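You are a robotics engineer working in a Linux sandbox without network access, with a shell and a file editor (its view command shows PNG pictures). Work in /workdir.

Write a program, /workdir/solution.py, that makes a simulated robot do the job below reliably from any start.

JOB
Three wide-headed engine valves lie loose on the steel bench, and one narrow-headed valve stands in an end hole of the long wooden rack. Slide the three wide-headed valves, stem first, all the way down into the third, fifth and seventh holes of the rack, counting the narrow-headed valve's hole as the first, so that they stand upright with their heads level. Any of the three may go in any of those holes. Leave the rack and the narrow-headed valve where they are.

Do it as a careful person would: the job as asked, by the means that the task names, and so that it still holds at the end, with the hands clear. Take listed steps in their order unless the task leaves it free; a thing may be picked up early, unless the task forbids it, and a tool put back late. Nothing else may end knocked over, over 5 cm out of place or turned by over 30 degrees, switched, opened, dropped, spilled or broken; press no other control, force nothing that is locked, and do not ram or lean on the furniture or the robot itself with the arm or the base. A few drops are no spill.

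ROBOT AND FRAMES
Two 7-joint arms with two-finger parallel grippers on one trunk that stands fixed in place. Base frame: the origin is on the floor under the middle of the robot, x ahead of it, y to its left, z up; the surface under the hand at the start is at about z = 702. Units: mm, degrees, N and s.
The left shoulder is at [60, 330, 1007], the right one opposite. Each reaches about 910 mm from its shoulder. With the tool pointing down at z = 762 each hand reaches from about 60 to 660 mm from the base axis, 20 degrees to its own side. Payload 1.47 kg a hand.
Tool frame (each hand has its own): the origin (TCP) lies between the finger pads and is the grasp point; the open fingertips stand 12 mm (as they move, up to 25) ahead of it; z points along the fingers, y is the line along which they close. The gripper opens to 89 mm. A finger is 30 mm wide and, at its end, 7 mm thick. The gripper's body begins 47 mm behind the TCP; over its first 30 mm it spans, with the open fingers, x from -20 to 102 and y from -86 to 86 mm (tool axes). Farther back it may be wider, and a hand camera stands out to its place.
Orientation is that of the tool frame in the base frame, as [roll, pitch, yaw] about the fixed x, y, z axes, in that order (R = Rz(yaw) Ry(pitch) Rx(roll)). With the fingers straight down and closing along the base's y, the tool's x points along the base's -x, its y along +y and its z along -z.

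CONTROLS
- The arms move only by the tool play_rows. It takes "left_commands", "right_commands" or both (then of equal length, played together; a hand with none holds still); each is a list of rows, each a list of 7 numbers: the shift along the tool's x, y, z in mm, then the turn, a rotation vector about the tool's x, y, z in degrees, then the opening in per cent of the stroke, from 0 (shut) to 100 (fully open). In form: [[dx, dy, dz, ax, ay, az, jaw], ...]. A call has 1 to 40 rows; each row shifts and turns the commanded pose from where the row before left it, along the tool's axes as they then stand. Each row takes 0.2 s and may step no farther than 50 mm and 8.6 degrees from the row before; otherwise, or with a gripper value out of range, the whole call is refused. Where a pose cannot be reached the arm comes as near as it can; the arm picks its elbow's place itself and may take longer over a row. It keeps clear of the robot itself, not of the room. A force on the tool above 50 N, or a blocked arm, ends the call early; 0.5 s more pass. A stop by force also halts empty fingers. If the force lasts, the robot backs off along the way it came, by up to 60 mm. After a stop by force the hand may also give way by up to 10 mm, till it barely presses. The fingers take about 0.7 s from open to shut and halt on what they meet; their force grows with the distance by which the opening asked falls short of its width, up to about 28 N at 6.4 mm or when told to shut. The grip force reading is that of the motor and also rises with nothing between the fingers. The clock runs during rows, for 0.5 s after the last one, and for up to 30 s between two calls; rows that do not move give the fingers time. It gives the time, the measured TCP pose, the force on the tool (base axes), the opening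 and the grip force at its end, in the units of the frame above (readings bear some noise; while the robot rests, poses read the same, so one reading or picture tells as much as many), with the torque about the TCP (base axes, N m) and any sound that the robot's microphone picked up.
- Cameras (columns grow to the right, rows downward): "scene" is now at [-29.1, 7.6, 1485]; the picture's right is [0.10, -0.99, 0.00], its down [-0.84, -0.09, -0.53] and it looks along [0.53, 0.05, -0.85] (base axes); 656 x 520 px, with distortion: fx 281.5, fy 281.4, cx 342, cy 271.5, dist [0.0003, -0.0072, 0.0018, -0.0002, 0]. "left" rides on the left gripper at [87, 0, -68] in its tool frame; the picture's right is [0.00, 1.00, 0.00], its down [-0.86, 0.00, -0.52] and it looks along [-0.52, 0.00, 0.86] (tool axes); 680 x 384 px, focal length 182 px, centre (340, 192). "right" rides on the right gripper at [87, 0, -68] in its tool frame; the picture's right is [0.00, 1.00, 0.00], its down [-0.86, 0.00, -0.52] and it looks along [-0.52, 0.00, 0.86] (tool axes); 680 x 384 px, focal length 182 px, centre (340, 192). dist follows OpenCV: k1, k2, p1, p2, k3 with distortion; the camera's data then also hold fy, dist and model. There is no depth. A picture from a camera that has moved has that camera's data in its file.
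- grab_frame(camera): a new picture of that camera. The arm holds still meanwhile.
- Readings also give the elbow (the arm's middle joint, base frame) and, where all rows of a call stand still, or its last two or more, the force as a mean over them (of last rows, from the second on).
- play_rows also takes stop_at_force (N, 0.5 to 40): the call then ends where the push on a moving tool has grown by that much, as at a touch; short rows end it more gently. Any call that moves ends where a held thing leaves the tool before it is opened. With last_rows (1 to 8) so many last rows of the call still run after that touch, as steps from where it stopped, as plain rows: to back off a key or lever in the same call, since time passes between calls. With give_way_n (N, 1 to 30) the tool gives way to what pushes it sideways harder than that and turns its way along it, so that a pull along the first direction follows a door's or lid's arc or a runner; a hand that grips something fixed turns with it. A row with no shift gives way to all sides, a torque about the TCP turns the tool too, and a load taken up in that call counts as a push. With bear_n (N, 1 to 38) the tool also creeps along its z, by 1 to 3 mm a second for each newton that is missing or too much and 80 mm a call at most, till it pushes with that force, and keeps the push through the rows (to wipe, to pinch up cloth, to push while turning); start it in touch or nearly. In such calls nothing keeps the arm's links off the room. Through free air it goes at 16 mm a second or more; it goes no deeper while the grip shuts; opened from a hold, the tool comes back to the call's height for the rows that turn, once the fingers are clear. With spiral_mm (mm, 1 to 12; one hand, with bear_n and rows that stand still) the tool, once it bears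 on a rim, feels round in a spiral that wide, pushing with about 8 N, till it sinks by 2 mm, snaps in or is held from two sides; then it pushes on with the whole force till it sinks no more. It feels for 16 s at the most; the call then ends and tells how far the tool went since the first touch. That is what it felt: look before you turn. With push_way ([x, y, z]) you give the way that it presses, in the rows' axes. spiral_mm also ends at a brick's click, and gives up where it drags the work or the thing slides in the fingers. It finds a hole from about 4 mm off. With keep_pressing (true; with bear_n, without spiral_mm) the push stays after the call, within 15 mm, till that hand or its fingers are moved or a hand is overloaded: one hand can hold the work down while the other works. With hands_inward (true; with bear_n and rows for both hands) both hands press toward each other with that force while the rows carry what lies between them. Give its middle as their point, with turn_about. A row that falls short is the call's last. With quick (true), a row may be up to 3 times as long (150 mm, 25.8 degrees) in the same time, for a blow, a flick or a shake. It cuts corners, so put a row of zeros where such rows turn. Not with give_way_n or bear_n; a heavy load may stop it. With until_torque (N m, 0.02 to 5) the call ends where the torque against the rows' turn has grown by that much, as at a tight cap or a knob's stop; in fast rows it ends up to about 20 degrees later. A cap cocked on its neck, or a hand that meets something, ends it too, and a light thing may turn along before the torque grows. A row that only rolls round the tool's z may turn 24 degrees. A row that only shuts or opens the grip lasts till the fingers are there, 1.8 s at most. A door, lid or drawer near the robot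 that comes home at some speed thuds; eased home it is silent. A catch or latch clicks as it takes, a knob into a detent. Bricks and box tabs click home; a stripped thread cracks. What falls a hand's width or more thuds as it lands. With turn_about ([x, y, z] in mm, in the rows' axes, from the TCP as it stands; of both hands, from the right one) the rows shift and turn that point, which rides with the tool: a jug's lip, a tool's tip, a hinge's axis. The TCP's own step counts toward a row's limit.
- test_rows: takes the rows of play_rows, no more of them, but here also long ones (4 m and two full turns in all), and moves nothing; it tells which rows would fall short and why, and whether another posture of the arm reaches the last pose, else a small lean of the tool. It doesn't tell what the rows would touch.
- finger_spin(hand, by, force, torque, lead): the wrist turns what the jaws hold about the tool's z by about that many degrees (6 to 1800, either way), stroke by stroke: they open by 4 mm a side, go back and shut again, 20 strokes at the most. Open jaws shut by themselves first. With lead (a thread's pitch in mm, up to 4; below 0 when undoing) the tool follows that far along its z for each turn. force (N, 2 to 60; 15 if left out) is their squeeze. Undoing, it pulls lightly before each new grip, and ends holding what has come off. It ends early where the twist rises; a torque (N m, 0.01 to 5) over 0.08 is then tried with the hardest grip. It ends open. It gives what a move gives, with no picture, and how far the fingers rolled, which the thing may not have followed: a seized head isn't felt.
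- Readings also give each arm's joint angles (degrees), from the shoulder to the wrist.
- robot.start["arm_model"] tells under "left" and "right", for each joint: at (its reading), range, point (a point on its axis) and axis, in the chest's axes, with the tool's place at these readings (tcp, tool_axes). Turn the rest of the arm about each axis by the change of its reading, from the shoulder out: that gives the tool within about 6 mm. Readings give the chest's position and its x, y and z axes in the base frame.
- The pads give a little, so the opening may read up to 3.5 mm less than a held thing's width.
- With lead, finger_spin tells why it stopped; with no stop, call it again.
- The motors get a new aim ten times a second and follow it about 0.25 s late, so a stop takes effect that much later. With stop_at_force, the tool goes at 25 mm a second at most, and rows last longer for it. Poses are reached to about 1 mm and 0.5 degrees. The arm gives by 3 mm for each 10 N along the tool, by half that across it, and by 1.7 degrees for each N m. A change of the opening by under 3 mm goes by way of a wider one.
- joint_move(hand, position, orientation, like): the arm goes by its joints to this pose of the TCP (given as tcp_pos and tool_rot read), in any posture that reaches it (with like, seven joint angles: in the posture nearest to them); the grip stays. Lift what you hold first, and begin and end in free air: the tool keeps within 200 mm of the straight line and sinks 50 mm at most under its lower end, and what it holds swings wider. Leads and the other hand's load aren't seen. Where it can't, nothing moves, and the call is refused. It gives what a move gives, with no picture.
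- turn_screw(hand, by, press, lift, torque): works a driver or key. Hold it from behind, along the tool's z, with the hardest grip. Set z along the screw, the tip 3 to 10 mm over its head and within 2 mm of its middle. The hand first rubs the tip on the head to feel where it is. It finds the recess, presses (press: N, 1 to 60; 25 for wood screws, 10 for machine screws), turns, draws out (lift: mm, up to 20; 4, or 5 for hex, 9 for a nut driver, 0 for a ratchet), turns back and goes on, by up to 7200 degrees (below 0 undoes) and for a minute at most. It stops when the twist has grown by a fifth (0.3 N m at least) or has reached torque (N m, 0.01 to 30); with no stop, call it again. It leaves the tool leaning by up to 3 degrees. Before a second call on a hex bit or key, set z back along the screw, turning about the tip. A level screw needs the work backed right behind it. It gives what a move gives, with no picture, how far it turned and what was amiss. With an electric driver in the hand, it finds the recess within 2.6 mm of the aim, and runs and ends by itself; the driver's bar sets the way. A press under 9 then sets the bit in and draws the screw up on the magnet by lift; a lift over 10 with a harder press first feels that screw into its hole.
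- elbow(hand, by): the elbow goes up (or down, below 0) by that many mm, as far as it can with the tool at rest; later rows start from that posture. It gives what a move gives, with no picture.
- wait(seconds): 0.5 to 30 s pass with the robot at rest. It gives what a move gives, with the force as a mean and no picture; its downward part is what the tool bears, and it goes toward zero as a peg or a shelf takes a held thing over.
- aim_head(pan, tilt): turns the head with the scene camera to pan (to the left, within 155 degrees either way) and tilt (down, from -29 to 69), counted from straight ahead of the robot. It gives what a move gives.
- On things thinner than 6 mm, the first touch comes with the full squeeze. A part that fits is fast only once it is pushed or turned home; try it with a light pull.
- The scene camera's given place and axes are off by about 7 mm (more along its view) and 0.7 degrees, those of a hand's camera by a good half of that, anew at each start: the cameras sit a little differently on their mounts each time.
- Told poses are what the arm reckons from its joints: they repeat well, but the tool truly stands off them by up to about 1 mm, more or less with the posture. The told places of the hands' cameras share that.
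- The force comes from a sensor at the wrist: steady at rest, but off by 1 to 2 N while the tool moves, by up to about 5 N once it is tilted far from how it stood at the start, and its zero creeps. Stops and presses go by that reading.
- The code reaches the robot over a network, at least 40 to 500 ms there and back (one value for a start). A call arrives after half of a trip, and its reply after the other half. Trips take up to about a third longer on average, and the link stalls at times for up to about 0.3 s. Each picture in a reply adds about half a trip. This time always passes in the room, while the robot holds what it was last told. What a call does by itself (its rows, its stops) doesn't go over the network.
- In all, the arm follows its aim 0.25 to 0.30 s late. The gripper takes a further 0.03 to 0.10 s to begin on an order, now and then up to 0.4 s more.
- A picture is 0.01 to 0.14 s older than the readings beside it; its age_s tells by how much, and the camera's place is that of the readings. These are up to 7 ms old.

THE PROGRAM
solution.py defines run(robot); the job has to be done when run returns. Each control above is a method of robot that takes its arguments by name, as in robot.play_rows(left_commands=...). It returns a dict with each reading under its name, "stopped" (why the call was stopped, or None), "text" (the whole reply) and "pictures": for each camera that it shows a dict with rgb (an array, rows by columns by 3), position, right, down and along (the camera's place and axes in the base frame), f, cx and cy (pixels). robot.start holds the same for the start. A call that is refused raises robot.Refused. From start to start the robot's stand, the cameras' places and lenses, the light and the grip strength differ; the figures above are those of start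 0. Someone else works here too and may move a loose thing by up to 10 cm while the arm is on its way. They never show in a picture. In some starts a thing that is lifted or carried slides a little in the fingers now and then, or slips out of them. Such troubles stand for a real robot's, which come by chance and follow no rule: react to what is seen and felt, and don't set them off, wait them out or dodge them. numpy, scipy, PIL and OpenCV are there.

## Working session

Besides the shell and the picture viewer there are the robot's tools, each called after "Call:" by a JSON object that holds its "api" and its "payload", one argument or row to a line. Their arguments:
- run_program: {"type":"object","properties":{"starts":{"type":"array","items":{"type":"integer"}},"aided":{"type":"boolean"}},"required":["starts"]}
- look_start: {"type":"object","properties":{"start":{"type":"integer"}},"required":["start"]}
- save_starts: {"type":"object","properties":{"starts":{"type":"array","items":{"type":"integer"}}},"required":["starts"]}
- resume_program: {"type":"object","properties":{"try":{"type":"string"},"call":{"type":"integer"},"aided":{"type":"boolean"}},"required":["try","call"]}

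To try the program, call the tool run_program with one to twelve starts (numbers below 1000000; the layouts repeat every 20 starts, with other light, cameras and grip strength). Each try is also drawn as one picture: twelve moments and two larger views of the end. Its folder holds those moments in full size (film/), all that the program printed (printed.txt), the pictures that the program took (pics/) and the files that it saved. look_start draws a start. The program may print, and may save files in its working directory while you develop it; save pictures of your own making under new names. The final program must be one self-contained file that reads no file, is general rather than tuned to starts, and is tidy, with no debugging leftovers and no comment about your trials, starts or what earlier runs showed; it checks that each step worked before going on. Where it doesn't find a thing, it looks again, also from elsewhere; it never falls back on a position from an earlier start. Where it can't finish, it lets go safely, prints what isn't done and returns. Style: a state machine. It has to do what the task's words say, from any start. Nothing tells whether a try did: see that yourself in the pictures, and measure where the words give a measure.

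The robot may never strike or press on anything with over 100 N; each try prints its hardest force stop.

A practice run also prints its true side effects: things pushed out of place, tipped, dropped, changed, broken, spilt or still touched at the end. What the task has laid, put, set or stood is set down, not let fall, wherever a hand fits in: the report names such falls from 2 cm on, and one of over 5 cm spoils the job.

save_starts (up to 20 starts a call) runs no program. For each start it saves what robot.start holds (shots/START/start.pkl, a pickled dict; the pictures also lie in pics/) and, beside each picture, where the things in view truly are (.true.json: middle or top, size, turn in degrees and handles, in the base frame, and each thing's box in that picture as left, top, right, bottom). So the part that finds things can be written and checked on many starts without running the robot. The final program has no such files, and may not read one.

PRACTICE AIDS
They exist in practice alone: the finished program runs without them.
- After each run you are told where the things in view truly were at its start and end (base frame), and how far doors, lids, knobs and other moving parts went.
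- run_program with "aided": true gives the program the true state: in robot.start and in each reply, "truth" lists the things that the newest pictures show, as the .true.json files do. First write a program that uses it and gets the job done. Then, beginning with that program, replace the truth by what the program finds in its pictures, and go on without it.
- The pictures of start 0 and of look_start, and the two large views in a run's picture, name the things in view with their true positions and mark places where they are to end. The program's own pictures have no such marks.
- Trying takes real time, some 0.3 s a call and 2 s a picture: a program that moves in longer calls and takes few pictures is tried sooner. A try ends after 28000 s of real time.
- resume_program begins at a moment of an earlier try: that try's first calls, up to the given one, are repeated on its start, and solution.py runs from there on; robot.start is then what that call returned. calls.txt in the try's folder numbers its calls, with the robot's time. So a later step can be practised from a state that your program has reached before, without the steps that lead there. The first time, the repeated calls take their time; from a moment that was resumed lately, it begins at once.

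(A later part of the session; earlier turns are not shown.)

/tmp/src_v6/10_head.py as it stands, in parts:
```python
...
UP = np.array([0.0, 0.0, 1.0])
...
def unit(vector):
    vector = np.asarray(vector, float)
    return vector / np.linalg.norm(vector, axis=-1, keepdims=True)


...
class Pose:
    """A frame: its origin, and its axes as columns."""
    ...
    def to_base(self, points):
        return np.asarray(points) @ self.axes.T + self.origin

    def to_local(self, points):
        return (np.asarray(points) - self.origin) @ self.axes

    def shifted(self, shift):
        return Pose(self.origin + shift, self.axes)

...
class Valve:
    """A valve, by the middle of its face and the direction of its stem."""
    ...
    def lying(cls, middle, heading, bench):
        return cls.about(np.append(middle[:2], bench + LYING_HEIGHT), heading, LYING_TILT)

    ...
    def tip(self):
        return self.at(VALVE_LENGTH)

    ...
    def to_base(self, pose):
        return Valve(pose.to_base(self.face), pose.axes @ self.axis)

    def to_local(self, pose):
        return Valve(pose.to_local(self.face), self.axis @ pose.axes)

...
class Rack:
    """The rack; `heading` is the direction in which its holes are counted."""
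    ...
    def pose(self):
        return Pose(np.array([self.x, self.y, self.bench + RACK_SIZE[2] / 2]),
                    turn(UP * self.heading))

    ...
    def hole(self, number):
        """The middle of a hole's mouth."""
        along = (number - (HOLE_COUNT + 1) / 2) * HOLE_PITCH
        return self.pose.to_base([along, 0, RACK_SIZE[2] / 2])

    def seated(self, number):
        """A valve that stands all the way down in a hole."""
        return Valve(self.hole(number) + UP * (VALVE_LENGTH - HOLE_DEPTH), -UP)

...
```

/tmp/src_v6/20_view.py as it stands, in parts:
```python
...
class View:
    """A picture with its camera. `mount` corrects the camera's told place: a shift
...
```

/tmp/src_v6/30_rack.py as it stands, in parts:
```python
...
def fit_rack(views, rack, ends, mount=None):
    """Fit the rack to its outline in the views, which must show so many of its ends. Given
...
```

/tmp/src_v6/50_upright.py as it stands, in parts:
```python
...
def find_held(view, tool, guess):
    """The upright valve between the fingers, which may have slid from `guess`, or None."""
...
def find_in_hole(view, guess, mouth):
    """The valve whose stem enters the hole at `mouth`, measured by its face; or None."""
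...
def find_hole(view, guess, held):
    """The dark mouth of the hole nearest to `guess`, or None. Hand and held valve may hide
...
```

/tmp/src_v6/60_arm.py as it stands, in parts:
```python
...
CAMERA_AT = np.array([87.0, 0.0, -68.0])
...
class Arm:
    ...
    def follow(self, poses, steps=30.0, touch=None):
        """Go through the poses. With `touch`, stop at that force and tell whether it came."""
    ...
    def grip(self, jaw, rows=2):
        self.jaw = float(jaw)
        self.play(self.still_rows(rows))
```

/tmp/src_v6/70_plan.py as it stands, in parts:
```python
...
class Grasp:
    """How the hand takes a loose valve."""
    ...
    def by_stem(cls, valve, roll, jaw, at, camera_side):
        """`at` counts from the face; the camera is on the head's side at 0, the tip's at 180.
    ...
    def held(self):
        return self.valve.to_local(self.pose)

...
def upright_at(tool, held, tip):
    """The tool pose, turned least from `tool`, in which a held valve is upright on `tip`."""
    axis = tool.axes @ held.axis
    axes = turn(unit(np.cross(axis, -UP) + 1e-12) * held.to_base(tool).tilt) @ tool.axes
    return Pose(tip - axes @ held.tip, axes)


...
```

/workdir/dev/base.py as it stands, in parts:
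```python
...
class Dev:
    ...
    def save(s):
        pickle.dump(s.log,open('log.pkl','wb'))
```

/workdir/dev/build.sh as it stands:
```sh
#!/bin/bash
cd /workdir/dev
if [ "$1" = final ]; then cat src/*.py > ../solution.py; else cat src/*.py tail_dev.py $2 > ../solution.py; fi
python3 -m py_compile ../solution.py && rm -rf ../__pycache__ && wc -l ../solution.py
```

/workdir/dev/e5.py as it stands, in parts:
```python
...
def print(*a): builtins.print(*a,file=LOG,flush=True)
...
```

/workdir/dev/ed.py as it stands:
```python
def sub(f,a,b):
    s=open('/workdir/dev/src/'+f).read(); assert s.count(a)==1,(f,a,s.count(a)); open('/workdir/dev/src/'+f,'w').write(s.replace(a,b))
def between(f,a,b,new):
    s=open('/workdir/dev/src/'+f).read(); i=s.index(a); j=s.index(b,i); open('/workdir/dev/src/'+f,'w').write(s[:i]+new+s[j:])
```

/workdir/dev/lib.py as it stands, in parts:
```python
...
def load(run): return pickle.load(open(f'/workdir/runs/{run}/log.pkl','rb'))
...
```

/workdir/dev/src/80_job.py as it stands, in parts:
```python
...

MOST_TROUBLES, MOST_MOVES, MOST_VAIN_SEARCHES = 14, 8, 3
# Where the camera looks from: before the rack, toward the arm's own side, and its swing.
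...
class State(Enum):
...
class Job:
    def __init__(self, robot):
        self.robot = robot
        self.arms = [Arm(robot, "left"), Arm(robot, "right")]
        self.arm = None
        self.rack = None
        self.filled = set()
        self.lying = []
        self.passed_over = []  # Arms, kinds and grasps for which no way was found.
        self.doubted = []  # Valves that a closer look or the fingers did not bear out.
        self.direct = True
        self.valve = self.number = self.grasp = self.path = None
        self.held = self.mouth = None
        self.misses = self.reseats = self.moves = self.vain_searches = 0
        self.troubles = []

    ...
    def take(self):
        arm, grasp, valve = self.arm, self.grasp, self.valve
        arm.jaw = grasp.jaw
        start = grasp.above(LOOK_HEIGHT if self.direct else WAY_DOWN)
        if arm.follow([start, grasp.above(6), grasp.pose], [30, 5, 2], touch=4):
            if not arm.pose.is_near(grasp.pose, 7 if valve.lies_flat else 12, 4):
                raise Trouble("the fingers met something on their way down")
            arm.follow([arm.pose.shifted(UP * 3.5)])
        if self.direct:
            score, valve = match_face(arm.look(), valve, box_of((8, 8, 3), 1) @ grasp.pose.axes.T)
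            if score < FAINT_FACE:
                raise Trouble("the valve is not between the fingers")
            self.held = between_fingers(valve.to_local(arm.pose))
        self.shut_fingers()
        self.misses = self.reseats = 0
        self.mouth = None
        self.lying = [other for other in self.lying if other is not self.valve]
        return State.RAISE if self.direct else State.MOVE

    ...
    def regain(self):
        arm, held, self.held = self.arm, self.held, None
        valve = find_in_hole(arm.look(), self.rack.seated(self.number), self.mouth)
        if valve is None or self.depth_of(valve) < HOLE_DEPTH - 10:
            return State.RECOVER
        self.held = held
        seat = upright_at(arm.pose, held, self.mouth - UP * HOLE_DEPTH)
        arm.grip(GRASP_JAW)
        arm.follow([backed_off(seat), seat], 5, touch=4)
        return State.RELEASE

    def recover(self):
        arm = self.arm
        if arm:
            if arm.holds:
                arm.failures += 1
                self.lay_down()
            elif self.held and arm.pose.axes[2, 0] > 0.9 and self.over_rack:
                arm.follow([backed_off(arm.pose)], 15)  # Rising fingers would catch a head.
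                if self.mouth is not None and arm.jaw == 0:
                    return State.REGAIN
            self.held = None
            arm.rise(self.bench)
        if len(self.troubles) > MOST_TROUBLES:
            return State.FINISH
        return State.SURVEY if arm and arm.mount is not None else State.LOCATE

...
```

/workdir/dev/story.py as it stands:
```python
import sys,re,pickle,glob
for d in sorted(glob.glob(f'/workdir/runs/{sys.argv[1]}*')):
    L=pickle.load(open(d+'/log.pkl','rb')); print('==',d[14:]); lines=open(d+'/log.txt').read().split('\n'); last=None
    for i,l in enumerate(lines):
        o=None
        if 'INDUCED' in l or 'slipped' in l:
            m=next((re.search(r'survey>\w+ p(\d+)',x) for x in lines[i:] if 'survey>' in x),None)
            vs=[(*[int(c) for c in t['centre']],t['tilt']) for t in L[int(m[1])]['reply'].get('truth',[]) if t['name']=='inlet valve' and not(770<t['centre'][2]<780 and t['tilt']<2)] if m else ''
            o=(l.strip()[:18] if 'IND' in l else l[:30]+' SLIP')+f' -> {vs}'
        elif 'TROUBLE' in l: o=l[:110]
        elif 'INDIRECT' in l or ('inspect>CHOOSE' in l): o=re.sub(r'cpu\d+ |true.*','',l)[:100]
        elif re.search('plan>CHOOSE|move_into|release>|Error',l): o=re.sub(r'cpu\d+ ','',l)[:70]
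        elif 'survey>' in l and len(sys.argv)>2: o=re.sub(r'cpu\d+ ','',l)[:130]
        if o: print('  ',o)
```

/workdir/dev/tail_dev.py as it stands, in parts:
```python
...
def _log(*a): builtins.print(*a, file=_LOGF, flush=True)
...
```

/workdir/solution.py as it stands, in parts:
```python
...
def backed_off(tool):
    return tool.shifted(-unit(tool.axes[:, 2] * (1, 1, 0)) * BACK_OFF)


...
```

Call:
{"api": "run_program", "payload": {
  "starts": [112,113],
  "aided": true
}}

```text
start 112: the program ran to its end; ended at 249 s after 113 calls; force stops 0; side effects: none; picture: runs/034_start112/film.png
truly, at the start (base frame, mm): inlet valve middle [404.0, 167.0, 714.0], turned -64.0 degrees; rack hole 3 top [530.0, 120.0, 710.0], turned 180.0 degrees; inlet valve middle [404.0, 47.0, 714.0], turned -64.0 degrees; rack hole 5 top [530.0, 24.0, 710.0], turned 180.0 degrees; inlet valve middle [404.0, -73.0, 714.0], turned -64.0 degrees; rack hole 7 top [530.0, -72.0, 710.0], turned 180.0 degrees; exhaust valve middle [530.0, 216.0, 775.0], turned 180.0 degrees; cam bearing cap middle [613.0, 209.0, 713.0], turned 179.0 degrees; cam bearing cap middle [618.0, 251.0, 713.0], turned -179.0 degrees; cam bearing cap middle [616.0, 293.0, 713.0], turned -178.0 degrees; cam bearing cap middle [617.0, 167.0, 713.0], turned 179.0 degrees; valve stem seal middle [584.0, 346.0, 712.0], turned 180.0 degrees; wooden valve rack middle [530.0, 48.0, 727.0], turned 180.0 degrees; cam bearing cap middle [615.0, 125.0, 713.0], turned 180.0 degrees; valve stem seal middle [615.0, 346.0, 712.0], turned 180.0 degrees; valve stem seal middle [599.0, 370.0, 712.0], turned 180.0 degrees
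truly, at the end (base frame, mm): inlet valve middle [531.0, 120.0, 775.0], turned 178.0 degrees; rack hole 3 top [530.0, 120.0, 710.0], turned 180.0 degrees; inlet valve middle [530.0, 25.0, 775.0], turned 178.0 degrees; rack hole 5 top [530.0, 24.0, 710.0], turned 180.0 degrees; inlet valve middle [530.0, -72.0, 775.0], turned 147.0 degrees; rack hole 7 top [530.0, -72.0, 710.0], turned 180.0 degrees; exhaust valve middle [530.0, 216.0, 775.0], turned 180.0 degrees; wooden valve rack middle [530.0, 48.0, 727.0], turned 180.0 degrees; cam bearing cap middle [615.0, 125.0, 713.0], turned 180.0 degrees; cam bearing cap middle [617.0, 167.0, 713.0], turned 179.0 degrees; cam bearing cap middle [613.0, 209.0, 713.0], turned 179.0 degrees; cam bearing cap middle [618.0, 251.0, 713.0], turned -179.0 degrees; wire hook middle [610.0, -525.0, 704.0], turned -155.0 degrees; cam bearing cap middle [616.0, 293.0, 713.0], turned -178.0 degrees; spring retainer middle [720.0, 192.0, 710.0], turned 180.0 degrees; cream rag middle [802.0, -121.0, 838.0], its own corners [[813.0, -70.0, 820.0], [744.0, -95.0, 843.0], [789.0, -161.0, 815.0], [851.0, -125.0, 834.0]], 53% lying open
truly, parts that move: second valve guide slides from 0 (shut) to 1 (open) mm: 0 at the start, 0 to 0 on the way, 0 at the end; third valve guide slides from 0 (shut) to 1 (open) mm: 0 at the start, 0 to 0 on the way, 0 at the end; fourth valve guide slides from 0 (shut) to 1 (open) mm: 0 at the start, 0 to 0 on the way, 0 at the end
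Done: the three wide-headed valves stand in holes 3, 5 and 7.

start 113: the program ran to its end; ended at 1445 s after 555 calls; force stops 0; side effects: none; picture: runs/034_start113/film.png
truly, at the start (base frame, mm): inlet valve middle [354.0, 117.0, 714.0], turned -64.0 degrees; rack hole 3 top [480.0, 70.0, 710.0], turned 180.0 degrees; inlet valve middle [354.0, -3.0, 714.0], turned -64.0 degrees; rack hole 5 top [480.0, -26.0, 710.0], turned 180.0 degrees; inlet valve middle [354.0, -123.0, 714.0], turned -64.0 degrees; rack hole 7 top [480.0, -122.0, 710.0], turned 180.0 degrees; exhaust valve middle [480.0, 166.0, 775.0], turned 180.0 degrees; cam bearing cap middle [568.0, 201.0, 713.0], turned -179.0 degrees; cam bearing cap middle [563.0, 159.0, 713.0], turned 179.0 degrees; cam bearing cap middle [566.0, 243.0, 713.0], turned -178.0 degrees; cam bearing cap middle [567.0, 117.0, 713.0], turned 179.0 degrees; valve stem seal middle [534.0, 296.0, 712.0], turned 180.0 degrees; valve stem seal middle [565.0, 296.0, 712.0], turned 180.0 degrees; cam bearing cap middle [565.0, 75.0, 713.0], turned 180.0 degrees; valve stem seal middle [596.0, 296.0, 712.0], turned 180.0 degrees; valve stem seal middle [549.0, 320.0, 712.0], turned 180.0 degrees
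truly, at the end (base frame, mm): inlet valve middle [481.0, 71.0, 775.0], turned 177.0 degrees; rack hole 3 top [480.0, 70.0, 710.0], turned 180.0 degrees; inlet valve middle [480.0, -26.0, 775.0], turned -65.0 degrees; rack hole 5 top [480.0, -26.0, 710.0], turned 180.0 degrees; inlet valve middle [479.0, -123.0, 775.0], turned 53.0 degrees; rack hole 7 top [480.0, -122.0, 710.0], turned 180.0 degrees; exhaust valve middle [480.0, 166.0, 775.0], turned 180.0 degrees; wooden valve rack middle [480.0, -2.0, 727.0], turned 180.0 degrees; cam bearing cap middle [565.0, 75.0, 713.0], turned 180.0 degrees; cam bearing cap middle [567.0, 117.0, 713.0], turned 179.0 degrees; cam bearing cap middle [563.0, 159.0, 713.0], turned 179.0 degrees; cam bearing cap middle [568.0, 201.0, 713.0], turned -179.0 degrees; wire hook middle [560.0, -575.0, 704.0], turned -155.0 degrees; cam bearing cap middle [566.0, 243.0, 713.0], turned -178.0 degrees; spring retainer middle [670.0, 142.0, 710.0], turned 180.0 degrees; cream rag middle [752.0, -171.0, 837.0], its own corners [[764.0, -120.0, 821.0], [695.0, -144.0, 842.0], [739.0, -211.0, 815.0], [801.0, -175.0, 834.0]], 53% lying open
truly, parts that move: fifth valve guide slides from 0 (shut) to 1 (open) mm: 0 at the start, 0 to 0 on the way, 0 at the end; fourth valve guide slides from 0 (shut) to 1 (open) mm: 0 at the start, 0 to 0 on the way, 0 at the end; seventh valve guide slides from 0 (shut) to 1 (open) mm: 0 at the start, 0 to 0 on the way, 0 at the end; second valve guide slides from 0 (shut) to 1 (open) mm: 0 at the start, 0 to 0 on the way, 0 at the end; third valve guide slides from 0 (shut) to 1 (open) mm: 0 at the start, 0 to 0 on the way, 0 at the end; sixth valve guide slides from 0 (shut) to 1 (open) mm: 0 at the start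, 0 to 0 on the way, 0 at the end
Done: the three wide-headed valves stand in holes 3, 5 and 7.
```

```bash
cd /workdir; cp dev/final_v6.py solution.py; python3 dev/story.py 034_start113 v | cut -c1-210
```

```text
== 034_start113
   28 survey>CHOOSE p4-4 filled [] lying [355.7  -2.6]h2 [357.  117.2]h2 [ 356.2 -121.6]h3
   66 carry TROUBLE the valve sli SLIP -> [(354, 117, 714, 83), (354, -3, 714, 83), (414, -122, 738, 60)]
   71 survey>CHOOSE p8-8 filled [] lying [356.3  -2.9]h2 [ 415.1 -123. ]h-179t60 [356.3 118.1]h2
   88 inspect>PLAN p9-9 [ 415.1 -123. ] h-179 t60 INDIRECT roll 0 jaw 36.0 hole 7 
   123 move_into_open>SURVEY p10-9 
   128 survey>CHOOSE p10-10 filled [] lying [355.8  -2.8]h2 [356.6 117.5]h2 [ 357.8 -142.5]h178
   182 release>SURVEY p17-17 true [479.0, -123.0, 775.0] t0
   186 survey>CHOOSE p18-18 filled [7] lying [355.9  -2. ]h2 [357.1 117.3]h2
   225 carry TROUBLE the valve sl SLIP -> [(354, 117, 714, 83), (655, -62, 714, 83)]
   273 survey>CHOOSE p22-26 filled [7] lying [356.9 117.4]h2 [652.7 -60.4]h-8
   289 inspect>PLAN p27-27 [653.6 -62.7] h-8 t83 INDIRECT roll 0 jaw 36.0 hole 5 
   294 plan>CHOOSE p28-27 
   326 survey>CHOOSE p31-32 filled [7] lying [356.5 118. ]h2 [655.4 -59.7]h-6
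   341 inspect>PLAN p33-33 [653.5 -60.7] h-7 t83 INDIRECT roll 0 jaw 36.0 hole 3 
   369 move_into_open TROUBLE the SLIP -> [(354, 117, 714, 83), (670, -65, 714, 83)]
   414 survey>CHOOSE p34-38 filled [7] lying [356.7 117.7]h2 [667.7 -62.8]h-5
   431 inspect>PLAN p39-39 [669.5 -63.7] h-6 t83 INDIRECT roll 0 jaw 36.0 hole 3 
   452 take TROUBLE the fingers met something on their way down pics 40-39
   504 survey>CHOOSE p40-45 filled [7] lying [356.3 117.8]h3 [669.5 -63.1]h-5
   559 release>SURVEY p52-52 true [481.0, 71.0, 775.0] t0
   614 survey>CHOOSE p53-58 filled [3, 7] lying [669.3 -62.7]h-5
   629 inspect>PLAN p59-59 [669.4 -64.1] h-6 t83 INDIRECT roll 0 jaw 36.0 hole 5 
   652 take TROUBLE the fingers met something on their way down pics 60-59
   705 survey>CHOOSE p60-65 filled [3, 7] lying [669.2 -62.8]h-6
   716 inspect>CHOOSE p66-65 [669.2 -62.8] h-6 t83 INDIRECT roll 0 jaw 36.0 hole 5 
   717 inspect>CHOOSE p66-65 [669.2 -62.8] h-6 t83 INDIRECT roll 0 jaw 36.0 hole 5 
   729 inspect>PLAN p66-66 [669.  -63.7] h-6 t83 INDIRECT roll 0 jaw 36.0 hole 5 
   749 take TROUBLE the fingers met something on their way down pics 67-66
   809 survey>CHOOSE p67-72 filled [3, 7] lying [669.2 -63.3]h-6
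   822 inspect>PLAN p73-73 [669.1 -63.6] h-6 t83 INDIRECT roll 28 jaw 19 hole 5 
   844 take TROUBLE the fingers met something on their way down pics 74-73
   900 survey>CHOOSE p74-79 filled [3, 7] lying [668.4 -62.7]h-6
   911 inspect>CHOOSE p80-79 [668.4 -62.7] h-6 t83 INDIRECT roll 28 jaw 19 hole 5 
   912 inspect>CHOOSE p80-79 [668.4 -62.7] h-6 t83 INDIRECT roll 28 jaw 19 hole 5 
   924 inspect>PLAN p80-80 [669.4 -63.8] h-6 t83 INDIRECT roll 28 jaw 19 hole 5 
   929 plan>CHOOSE p81-80 
   937 inspect>PLAN p81-81 [669.2 -64. ] h-6 t83 INDIRECT roll -28 jaw 19 hole 5 
   942 plan>CHOOSE p82-81 
   946 inspect>CHOOSE p82-81 [669.2 -64. ] h-6 t83 INDIRECT roll -28 jaw 19 hole 5 
   948 inspect>CHOOSE p82-81 [669.2 -64. ] h-6 t83 INDIRECT roll -28 jaw 19 hole 5 
   958 inspect>PLAN p82-82 [669.3 -63.8] h-6 t83 INDIRECT roll -28 jaw 19 hole 5 
   976 take TROUBLE the fingers met something on their way down pics 83-82
   1031 survey>CHOOSE p83-88 filled [3, 7] lying [668.6 -63.1]h-5
   1047 inspect>PLAN p89-89 [669.3 -63.8] h-6 t83 INDIRECT HEAD roll 0 jaw 36.0 hole 5 
   1068 take TROUBLE the fingers did not shut on the valve pics 90-89
   1131 survey>CHOOSE p90-95 filled [3, 7] lying [624.1 -57.7]h-13t180
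   1145 inspect TROUBLE the valve is no longer where it was seen pics 96-96
   1211 survey>CHOOSE p97-102 filled [3, 7] lying [667.5 -62.8]h-6
   1221 inspect>CHOOSE p103-102 [667.5 -62.8] h-6 t83 INDIRECT HEAD roll 0 jaw 36.0 hole 5 
   1222 inspect>CHOOSE p103-102 [667.5 -62.8] h-6 t83 INDIRECT HEAD roll 0 jaw 36.0 hole 5 
   1234 inspect>PLAN p103-103 [667.2 -63.4] h-6 t83 INDIRECT HEAD roll 0 jaw 36.0 hole 5 
   1260 move_into_open TROUBLE th SLIP -> [(670, -65, 714, 83)]
   1318 survey>CHOOSE p104-109 filled [3, 7] lying [668.1 -62.6]h-5
   1333 inspect>PLAN p110-110 [669.2 -63.6] h-6 t83 INDIRECT roll 0 jaw 36.0 hole 5 
   1378 move_into_open>SURVEY p111-110 
   1380 survey>CHOOSE p111-111 filled [3, 7] lying [357.7 -20.5]h-5
   1442 release>SURVEY p117-117 true [480.0, -26.0, 775.0] t0
   1445 survey>FINISH p118-118 filled [3, 5, 7] lying 
```

```bash
cd /workdir/dev; ls ../runs/032_start112/pics | grep left.png | tr '\n' ' '; cat ../runs/032_start112/pics/180_left.json; cat > /tmp/st.py <<'E'
import json,glob,sys
from PIL import Image
exec(''.join(open(f).read() for f in sorted(glob.glob('/workdir/dev/src/*.py'))))
fs=sorted(glob.glob('/workdir/runs/032_start112/pics/*left.png'))
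def pic(f):
    j=json.load(open(f[:-3]+'json')); j['rgb']=np.array(Image.open(f).convert('RGB')); return j
for f in fs: 
    p=pic(f); print(f[-14:],{k:(np.round(v,2).tolist() if not isinstance(v,str) else v) for k,v in p.items() if k in('position','along')})
E
python3 /tmp/st.py
```

```text
000_left.png 152_left.png 155_left.png 158_left.png 162_left.png 169_left.png 172_left.png 176_left.png 178_left.png 180_left.png 188_left.png {"position": [462.4, -53.5, 967.2], "right": [-0.26, -0.9656, 0.0041], "down": [-0.5863, 0.1545, -0.7952], "along": [0.7672, -0.2092, -0.6063], "f": 181.6, "cx": 340.0, "cy": 192.0, "age_s": 0.03}s/000_left.png {'position': [375.5, 232.7, 1055.8], 'along': [0.52, 0.0, -0.86]}
s/152_left.png {'position': [399.5, 48.7, 1034.5], 'along': [0.52, 0.0, -0.85]}
s/155_left.png {'position': [515.6, 15.5, 1064.8], 'along': [0.0, 0.11, -0.99]}
s/158_left.png {'position': [534.4, 45.6, 1035.2], 'along': [-0.52, 0.0, -0.86]}
s/162_left.png {'position': [534.7, 48.7, 1035.3], 'along': [-0.52, 0.0, -0.86]}
s/169_left.png {'position': [289.4, -78.7, 872.2], 'along': [0.52, 0.04, -0.86]}
s/172_left.png {'position': [287.1, -75.8, 796.9], 'along': [0.52, 0.02, -0.86]}
s/176_left.png {'position': [340.8, -54.4, 909.9], 'along': [0.76, -0.2, -0.62]}
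s/178_left.png {'position': [465.1, -53.5, 968.2], 'along': [0.76, -0.21, -0.61]}
s/180_left.png {'position': [462.4, -53.5, 967.2], 'along': [0.77, -0.21, -0.61]}
s/188_left.png {'position': [534.4, 48.5, 1035.7], 'along': [-0.51, 0.0, -0.86]}
```

```bash
cd /workdir/dev; cat > /tmp/st.py <<'E'
import json,glob,sys
from PIL import Image
exec(''.join(open(f).read() for f in sorted(glob.glob('/workdir/dev/src/*.py'))))
def pic(n):
    f=f'/workdir/runs/032_start112/pics/{n}_left.png'
    j=json.load(open(f[:-3]+'json')); j['rgb']=np.array(Image.open(f).convert('RGB')); return j
views=[View(pic(n),opening=88.8) for n in (152,155,158)]
rack,mount=fit_rack(views,Rack(530,48,270),2,np.zeros(6)); print(rack,mount)
v=View(pic(180),mount,7.3)
C=np.array([[0,1,0],[-0.857,0,-0.515],[-0.515,0,0.857]]).T
axes=v.told.axes@C.T; tool=Pose(v.told.origin-axes@CAMERA_AT,axes)
g=Grasp.by_stem(Valve.lying((0,0),0,702),0,36,36,0)
h=find_held(v,tool,g.held.to_base(tool)); m=find_hole(v,rack.hole(7),h); h=h.to_local(tool); print(h,m)
open('/workdir/dev/x_regain.py','w').write(f'''
_run = run
def _locate(job):
    job.arm = job.arms[0]; job.arm.mount = np.array({mount.tolist()}); job.arm.jaw = 0.0
    job.rack = Rack({rack.x}, {rack.y}, {rack.heading}, {rack.bench}); job.filled = {{3, 5}}; job.number = 7
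    job.held = Valve(np.array({h.face.tolist()}), np.array({h.axis.tolist()})); job.mouth = np.array({m.tolist()})
    job.grasp = Grasp.by_stem(Valve.lying((0,0),0,702),0,36,36,0)
    return State.RECOVER
Job.locate = _locate
''')
E
python3 /tmp/st.py; ./build.sh dev x_regain.py
```

```text
Rack(x=np.float64(530.1035805885809), y=np.float64(48.10514012858558), heading=np.float64(270.02602256255705), bench=np.float64(701.9942266748054)) [-0.38832326 -1.63975551 -0.1206368  -0.04331924  0.16684964  0.35284785]
Valve(face=array([35.29369636,  0.9818965 ,  6.71265915]), axis=array([-0.99351004, -0.00269828,  0.11226984])) [528.22517527 -72.19694823 751.99422667]
1755 ../solution.py
```

Call:
{"api": "resume_program", "payload": {
  "try": "032_start112",
  "call": 150,
  "aided": true
}}

```text
start 112: the program ran to its end; ended at 357 s after 8 calls; force stops 0; side effects: none; picture: runs/035_start112/film.png
truly, at the start (base frame, mm): inlet valve middle [404.0, 167.0, 714.0], turned -64.0 degrees; rack hole 3 top [530.0, 120.0, 710.0], turned 180.0 degrees; inlet valve middle [404.0, 47.0, 714.0], turned -64.0 degrees; rack hole 5 top [530.0, 24.0, 710.0], turned 180.0 degrees; inlet valve middle [404.0, -73.0, 714.0], turned -64.0 degrees; rack hole 7 top [530.0, -72.0, 710.0], turned 180.0 degrees; exhaust valve middle [530.0, 216.0, 775.0], turned 180.0 degrees; cam bearing cap middle [613.0, 209.0, 713.0], turned 179.0 degrees; cam bearing cap middle [618.0, 251.0, 713.0], turned -179.0 degrees; cam bearing cap middle [616.0, 293.0, 713.0], turned -178.0 degrees; cam bearing cap middle [617.0, 167.0, 713.0], turned 179.0 degrees; valve stem seal middle [584.0, 346.0, 712.0], turned 180.0 degrees; wooden valve rack middle [530.0, 48.0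, 727.0], turned 180.0 degrees; cam bearing cap middle [615.0, 125.0, 713.0], turned 180.0 degrees; valve stem seal middle [615.0, 346.0, 712.0], turned 180.0 degrees; valve stem seal middle [599.0, 370.0, 712.0], turned 180.0 degrees
truly, at the end (base frame, mm): inlet valve middle [532.0, 120.0, 775.0], turned -119.0 degrees; rack hole 3 top [530.0, 120.0, 710.0], turned 180.0 degrees; inlet valve middle [530.0, 24.0, 775.0], turned 175.0 degrees; rack hole 5 top [530.0, 24.0, 710.0], turned 180.0 degrees; inlet valve middle [530.0, -72.0, 775.0], turned 144.0 degrees; rack hole 7 top [530.0, -72.0, 710.0], turned 180.0 degrees; exhaust valve middle [530.0, 216.0, 775.0], turned 180.0 degrees; wooden valve rack middle [530.0, 48.0, 727.0], turned 180.0 degrees; cam bearing cap middle [615.0, 125.0, 713.0], turned 180.0 degrees; cam bearing cap middle [617.0, 167.0, 713.0], turned 179.0 degrees; cam bearing cap middle [613.0, 209.0, 713.0], turned 179.0 degrees; cam bearing cap middle [618.0, 251.0, 713.0], turned -179.0 degrees; wire hook middle [610.0, -525.0, 704.0], turned -155.0 degrees; cam bearing cap middle [616.0, 293.0, 713.0], turned -178.0 degrees; spring retainer middle [720.0, 192.0, 710.0], turned 180.0 degrees; cream rag middle [802.0, -121.0, 838.0], its own corners [[813.0, -70.0, 820.0], [744.0, -95.0, 843.0], [789.0, -161.0, 815.0], [851.0, -125.0, 834.0]], 53% lying open
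truly, parts that move: third valve guide slides from 0 (shut) to 1 (open) mm: 0 at the start, 0 to 0 on the way, 0 at the end; fourth valve guide slides from 0 (shut) to 1 (open) mm: 0 at the start, 0 to 0 on the way, 0 at the end
Done: the three wide-headed valves stand in holes 3, 5 and 7.
```

```bash
cd /workdir; cp dev/final_v6.py solution.py; cat runs/035_start112/log.txt | cut -c1-260
```

```text
345 locate>RECOVER p0--1 cpu0 
   stop: stopped in row 3 (left hand): the force on the tool changed by as much as was asked; the c [517.8, -68.7, 807.4] [1.3, -0.3, -0.9]
352 recover>SURVEY p0--1 cpu0 
357 survey>FINISH p0-0 cpu0 filled [3, 5, 7] lying 
```

```bash
cd /workdir/dev; python3 - <<'E'
s=open('x_regain.py').read()
s=s.replace("    return State.RECOVER\n","""    arm = job.arm
    if arm.holds:
        arm.follow([upright_at(arm.pose, job.held, job.mouth - UP * 18)], 3)
        arm.follow([arm.pose.shifted(arm.pose.axes[:, 1] * 2.5)], 3)
        arm.grip(50, 4)
        arm.follow([arm.pose.shifted(-unit(arm.pose.axes[:, 2] * (1, 1, 0)) * 38)], 10)
        arm.grip(0)
    _log('over rack', job.over_rack, arm.holds)
    return State.RECOVER
""")
open('x_regain.py','w').write(s)
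E
./build.sh dev x_regain.py
```

```text
1763 ../solution.py
```

Call:
{"api": "resume_program", "payload": {
  "try": "032_start112",
  "call": 149,
  "aided": true
}}

```text
start 112: the program ran to its end; ended at 384 s after 26 calls; force stops 0; side effects: none; picture: runs/036_start112/film.png
truly, at the start (base frame, mm): inlet valve middle [404.0, 167.0, 714.0], turned -64.0 degrees; rack hole 3 top [530.0, 120.0, 710.0], turned 180.0 degrees; inlet valve middle [404.0, 47.0, 714.0], turned -64.0 degrees; rack hole 5 top [530.0, 24.0, 710.0], turned 180.0 degrees; inlet valve middle [404.0, -73.0, 714.0], turned -64.0 degrees; rack hole 7 top [530.0, -72.0, 710.0], turned 180.0 degrees; exhaust valve middle [530.0, 216.0, 775.0], turned 180.0 degrees; cam bearing cap middle [613.0, 209.0, 713.0], turned 179.0 degrees; cam bearing cap middle [618.0, 251.0, 713.0], turned -179.0 degrees; cam bearing cap middle [616.0, 293.0, 713.0], turned -178.0 degrees; cam bearing cap middle [617.0, 167.0, 713.0], turned 179.0 degrees; valve stem seal middle [584.0, 346.0, 712.0], turned 180.0 degrees; wooden valve rack middle [530.0, 48.0, 727.0], turned 180.0 degrees; cam bearing cap middle [615.0, 125.0, 713.0], turned 180.0 degrees; valve stem seal middle [615.0, 346.0, 712.0], turned 180.0 degrees; valve stem seal middle [599.0, 370.0, 712.0], turned 180.0 degrees
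truly, at the end (base frame, mm): inlet valve middle [534.0, 119.0, 775.0], turned -117.0 degrees; rack hole 3 top [533.0, 119.0, 710.0], turned -179.0 degrees; inlet valve middle [535.0, 23.0, 775.0], turned 177.0 degrees; rack hole 5 top [535.0, 23.0, 710.0], turned -179.0 degrees; inlet valve middle [537.0, -73.0, 775.0], turned 155.0 degrees; rack hole 7 top [537.0, -73.0, 710.0], turned -179.0 degrees; exhaust valve middle [534.0, 215.0, 776.0], turned -179.0 degrees; wooden valve rack middle [534.0, 47.0, 727.0], turned -179.0 degrees; cam bearing cap middle [615.0, 125.0, 713.0], turned 180.0 degrees; cam bearing cap middle [617.0, 167.0, 713.0], turned 179.0 degrees; cam bearing cap middle [613.0, 209.0, 713.0], turned 179.0 degrees; cam bearing cap middle [618.0, 251.0, 713.0], turned -179.0 degrees; wire hook middle [610.0, -525.0, 704.0], turned -155.0 degrees; cam bearing cap middle [616.0, 293.0, 713.0], turned -178.0 degrees; spring retainer middle [720.0, 192.0, 710.0], turned 180.0 degrees; cream rag middle [802.0, -121.0, 838.0], its own corners [[813.0, -70.0, 820.0], [744.0, -95.0, 843.0], [789.0, -161.0, 815.0], [851.0, -125.0, 834.0]], 53% lying open
truly, parts that move: second valve guide slides from 0 (shut) to 1 (open) mm: 0 at the start, 0 to 0 on the way, 0 at the end; third valve guide slides from 0 (shut) to 1 (open) mm: 0 at the start, 0 to 0 on the way, 0 at the end
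Done: the three wide-headed valves stand in holes 3, 5 and 7.
```

```bash
cd /workdir; cp dev/final_v6.py solution.py; cat runs/036_start112/log.txt | cut -c1-260
```

```text
343 locate TROUBLE the valve slipped out of the fingers pics 0--1
   stop: stopped in row 3 (left hand): the held thing left the tool; the commanded pose is now the  [508.2, -64.5, 830.0] [0.2, 0.5, -2.0]
344 recover TROUBLE the arm was stopped on its way pics 0--1
346 recover>REGAIN p0--1 cpu0 
352 regain>RELEASE p0-0 cpu0 
356 release>RESEAT p1-1 cpu0 true [539.0, -71.0, 775.0] t0
362 reseat>ALIGN p2-1 cpu0 
364 align>INSERT p2-3 cpu0 face [35.7  0.5 11.5] tip [-94.7   0.4  24.8] mid [535.7 -72.7 842.4] tilt 0.1 true [537.0, -72.0, 842.0] t0 mouth [534.9 -72.7] off [ 4.7 -0.8]
   stop: stopped in row 28 (left hand): the force on the tool changed by as much as was asked; the  [521.2, -69.1, 806.8] [1.1, -0.3, -1.0]
371 insert>RELEASE p4-4 cpu0 face [36.2  0.4 11.4] tip [-94.2  -0.4  23.5] mid [535.2 -72.8 776.2] tilt 0.4 true [537.0, -73.0, 776.0] t0 J [  26   42   28  126 -147   81  157]
380 release>SURVEY p5-5 cpu0 true [537.0, -73.0, 775.0] t0
384 survey>FINISH p6-6 cpu0 filled [3, 5, 7] lying 
```

```bash
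cd /workdir; python3 - <<'E'
import pickle,numpy as np
from PIL import Image
L=pickle.load(open('runs/036_start112/log.pkl','rb'))
for i,p in enumerate(L):
    print(i,p['tag'],p['state'].get('left_tcp_pos'),p['state'].get('left_opening'),[(t['name'][:8],t['centre'],t.get('tilt')) for t in p['reply'].get('truth',[]) if t['name'] in('inlet valve','wooden valve rack','exhaust valve')])
ims=[Image.fromarray(L[i]['pic']['rgb']).crop((190,60,490,384)).resize((600,648),Image.LANCZOS) for i in (0,1)]
o=Image.new('RGB',(1200,648)); [o.paste(i,(600*k,0)) for k,i in enumerate(ims)]; o.save('/tmp/o.png')
E
cat runs/036_start112/calls.txt | tail -27 | tr '\n' ';'
```

```text
0 regain [455.7, -50.1, 830.7] 0.0 [('inlet va', [534.0, 119.0, 775.0], 0), ('inlet va', [535.0, 23.0, 775.0], 0), ('inlet va', [539.0, -77.0, 776.0], 5), ('wooden v', [534.0, 47.0, 727.0], 0), ('exhaust ', [534.0, 215.0, 776.0], 4)]
1 release [517.8, -68.4, 806.6] 32.0 [('inlet va', [534.0, 119.0, 775.0], 0), ('inlet va', [535.0, 23.0, 775.0], 0), ('inlet va', [539.0, -71.0, 775.0], 0), ('wooden v', [534.0, 47.0, 727.0], 0), ('exhaust ', [534.0, 215.0, 776.0], 4)]
2 align [521.5, -69.2, 872.7] 7.6 [('inlet va', [534.0, 119.0, 775.0], 0), ('inlet va', [535.0, 23.0, 775.0], 0), ('inlet va', [537.0, -74.0, 841.0], 0), ('wooden v', [534.0, 47.0, 727.0], 0), ('exhaust ', [534.0, 215.0, 776.0], 4)]
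3 align [521.3, -68.3, 873.6] 7.6 [('inlet va', [534.0, 119.0, 775.0], 0), ('inlet va', [535.0, 23.0, 775.0], 0), ('inlet va', [537.0, -72.0, 842.0], 0), ('wooden v', [534.0, 47.0, 727.0], 0), ('exhaust ', [534.0, 215.0, 776.0], 4)]
4 insert [521.2, -69.0, 806.8] 7.6 [('inlet va', [534.0, 119.0, 775.0], 0), ('inlet va', [535.0, 23.0, 775.0], 0), ('inlet va', [537.0, -73.0, 776.0], 0), ('wooden v', [534.0, 47.0, 727.0], 0), ('exhaust ', [534.0, 215.0, 776.0], 4)]
5 release [521.3, -67.9, 806.8] 31.6 [('inlet va', [534.0, 119.0, 775.0], 0), ('inlet va', [535.0, 23.0, 775.0], 0), ('inlet va', [537.0, -73.0, 775.0], 0), ('wooden v', [534.0, 47.0, 727.0], 0), ('exhaust ', [534.0, 215.0, 776.0], 4)]
6 survey [448.5, 48.3, 966.5] 31.6 [('inlet va', [534.0, 119.0, 775.0], 0), ('inlet va', [535.0, 23.0, 775.0], 0), ('inlet va', [537.0, -73.0, 775.0], 0), ('exhaust ', [534.0, 215.0, 776.0], 4), ('wooden v', [534.0, 47.0, 727.0], 0)]
149 338.4 s grab_frame;150 342.6 s play_rows;151 343.7 s play_rows;152 345.6 s play_rows;153 345.7 s grab_frame;154 347.5 s play_rows;155 352.0 s play_rows;156 354.1 s play_rows;157 355.8 s play_rows;158 356.0 s grab_frame;159 357.8 s play_rows;160 359.1 s play_rows;161 362.0 s play_rows;162 362.1 s grab_frame;163 363.6 s play_rows;164 363.8 s grab_frame;165 370.3 s play_rows;166 371.4 s play_rows;167 371.6 s grab_frame;168 373.9 s play_rows;169 375.6 s play_rows;170 375.8 s grab_frame;171 377.9 s play_rows;172 379.8 s play_rows;173 383.2 s joint_move;174 384.1 s play_rows;175 384.2 s grab_frame;
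```

View /tmp/o.png

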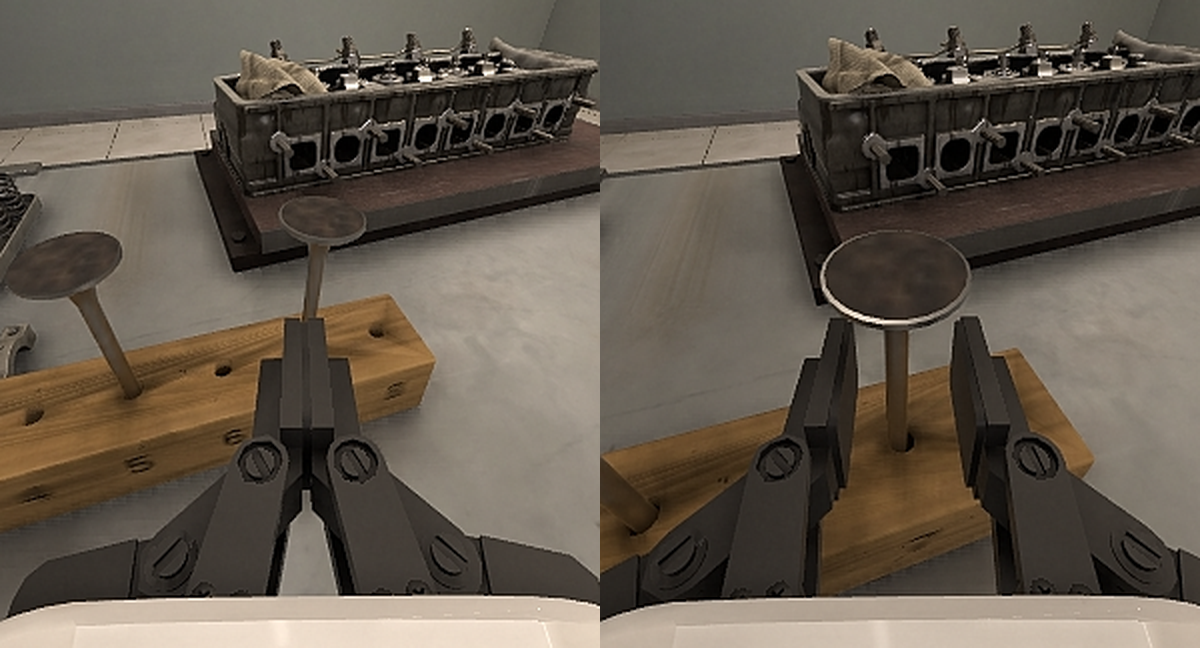

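```bash
cd /workdir/dev; cat > /tmp/e.py <<'E'
exec(open('/workdir/dev/ed.py').read())
f='80_job.py'
sub(f,'''        self.mouth = None
        self.lying = [other''','''        self.lying = [other''')
sub(f,'''        arm, held, self.held = self.arm, self.held, None
''','''        arm, held = self.arm, self.held
        self.held, self.mouth = None, self.rack.hole(self.number)
''')
sub(f,"if self.mouth is not None and arm.jaw == 0:","if arm.jaw == 0:")
sub(f,"= 14, 8, 3","= 20, 8, 3")
E
python3 /tmp/e.py; cat > t_regain.py <<'E'
import glob,pickle
exec(''.join(open(f).read() for f in sorted(glob.glob('/workdir/dev/src/*.py'))))
n=bad=0
for d in sorted(glob.glob('/workdir/runs/02[04]_*')+glob.glob('/workdir/runs/03[46]_*')):
    for i,p in enumerate(pickle.load(open(d+'/log.pkl','rb'))):
        if p['tag'] not in('carry','regain'): continue
        rack=Rack(*p['rack']); v=View(p['pic'],p['mount'],7)
        r=find_in_hole(v,rack.seated(p['number']),rack.hole(p['number']))
        n+=1
        if r: bad+=1; print(d[14:],i,p['tag'],round(rack.top-r.tip[2],1),round(r.tilt,1))
print(n,bad)
E
timeout 500 python3 t_regain.py
```

```text
020_start100 10 carry 35.0 1.7
020_start100 40 carry 36.9 12.8
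020_start102 10 carry 37.2 14.2
020_start103 15 carry 37.6 3.6
020_start105 25 carry 25.3 6.0
024_start106 37 carry 23.6 5.7
024_start107 18 carry 28.7 6.3
024_start107 30 carry 37.3 5.3
024_start108 7 carry 30.5 6.1
024_start108 29 carry 27.4 1.9
024_start108 55 carry 21.3 6.4
024_start109 7 carry 37.3 6.2
024_start111 39 carry 36.9 7.0
034_start112 26 carry 36.0 6.1
036_start112 0 regain 40.1 7.4
52 15
```

```bash
cd /workdir/dev; sed -i "s/not in('carry','regain')/not in('carry','align')/; s/r=find_in_hole(v,rack.seated(p\['number'\]),rack.hole(p\['number'\]))/k=p['number']+(-1)**i; r=find_in_hole(v,rack.seated(k),rack.hole(k))/" t_regain.py; timeout 550 python3 t_regain.py
```

```text
020_start100 10 carry 28.0 4.8
020_start100 25 carry 22.8 6.2
020_start101 43 carry 52.7 14.1
020_start103 7 carry 25.2 6.3
020_start103 31 carry 48.1 9.7
020_start104 7 carry 44.4 8.2
024_start108 7 carry 35.1 11.8
024_start109 15 carry 23.0 6.3
024_start109 27 carry 46.3 12.0
024_start110 7 carry 49.0 7.9
024_start110 27 carry 24.2 7.2
024_start111 7 carry 26.2 6.2
024_start111 19 carry 39.0 13.0
034_start112 26 carry 27.7 3.6
034_start113 13 carry 25.2 14.6
205 15
```

```bash
cd /workdir/dev; cat > /tmp/e.py <<'E'
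exec(open('/workdir/dev/ed.py').read())
f='80_job.py'
sub(f,'''                arm.follow([backed_off(arm.pose)], 15)  # Rising fingers would catch a head.
                if arm.jaw == 0:
''','''                off_hole = arm.pose.to_base(self.held.tip) - self.rack.hole(self.number)
                arm.follow([backed_off(arm.pose)], 15)  # Rising fingers would catch a head.
                if arm.jaw == 0 and np.linalg.norm(off_hole[:2]) < 20:
''')
E
python3 /tmp/e.py; ./build.sh final; cp ../solution.py final_v7.py; awk 'length>100' ../solution.py; sed -n '/# Getting out of trouble/,$p' ../solution.py
```

```text
1679 ../solution.py
    # Getting out of trouble.

    @property
    def over_rack(self):
        place = np.append(self.arm.pose.origin[:2], self.rack.top)
        return self.rack.distance(place) < 30

    def lay_down(self):
        """Take the held valve back the way it came, and lay it on the bench. If that way
        has failed already, lower it where it is."""
        arm, path, self.path = self.arm, self.path, None
        if path is None:
            self.set_down(arm.pose.shifted(UP * (self.bench - arm.pose.origin[2])))
            return
        if self.direct and self.over_rack:
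            self.lift_out()
            arm.follow([arm.pose.shifted(self.rack.front * BEFORE_RACK)])
        nearest = np.argmin([np.linalg.norm(turn_of(arm.pose.axes.T @ pose.axes))
                             + np.linalg.norm(arm.pose.origin - pose.origin) / 10
                             for pose in path])
        arm.follow([path[nearest].shifted(UP * 15), *path[nearest::-1]])
        self.set_down(self.grasp.pose)

    def regain(self):
        arm, held = self.arm, self.held
        self.held, self.mouth = None, self.rack.hole(self.number)
        valve = find_in_hole(arm.look(), self.rack.seated(self.number), self.mouth)
        if valve is None or self.depth_of(valve) < HOLE_DEPTH - 10:
            return State.RECOVER
        self.held = held
        seat = upright_at(arm.pose, held, self.mouth - UP * HOLE_DEPTH)
        arm.grip(GRASP_JAW)
        arm.follow([backed_off(seat), seat], 5, touch=4)
        return State.RELEASE

    def recover(self):
        arm = self.arm
        if arm:
            if arm.holds:
                arm.failures += 1
                self.lay_down()
            elif self.held and arm.pose.axes[2, 0] > 0.9 and self.over_rack:
                off_hole = arm.pose.to_base(self.held.tip) - self.rack.hole(self.number)
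                arm.follow([backed_off(arm.pose)], 15)  # Rising fingers would catch a head.
                if arm.jaw == 0 and np.linalg.norm(off_hole[:2]) < 20:
                    return State.REGAIN
            self.held = None
            arm.rise(self.bench)
        if len(self.troubles) > MOST_TROUBLES:
            return State.FINISH
        return State.SURVEY if arm and arm.mount is not None else State.LOCATE

    def finish(self):
        if self.open_holes:
            numbers = ", ".join(map(str, self.open_holes))
            print(f"Not done: no valve stands in hole {numbers}.", *self.troubles[-1:])
        else:
            print("Done: the three wide-headed valves stand in holes 3, 5 and 7.")


def run(robot):
    Job(robot).run()
```

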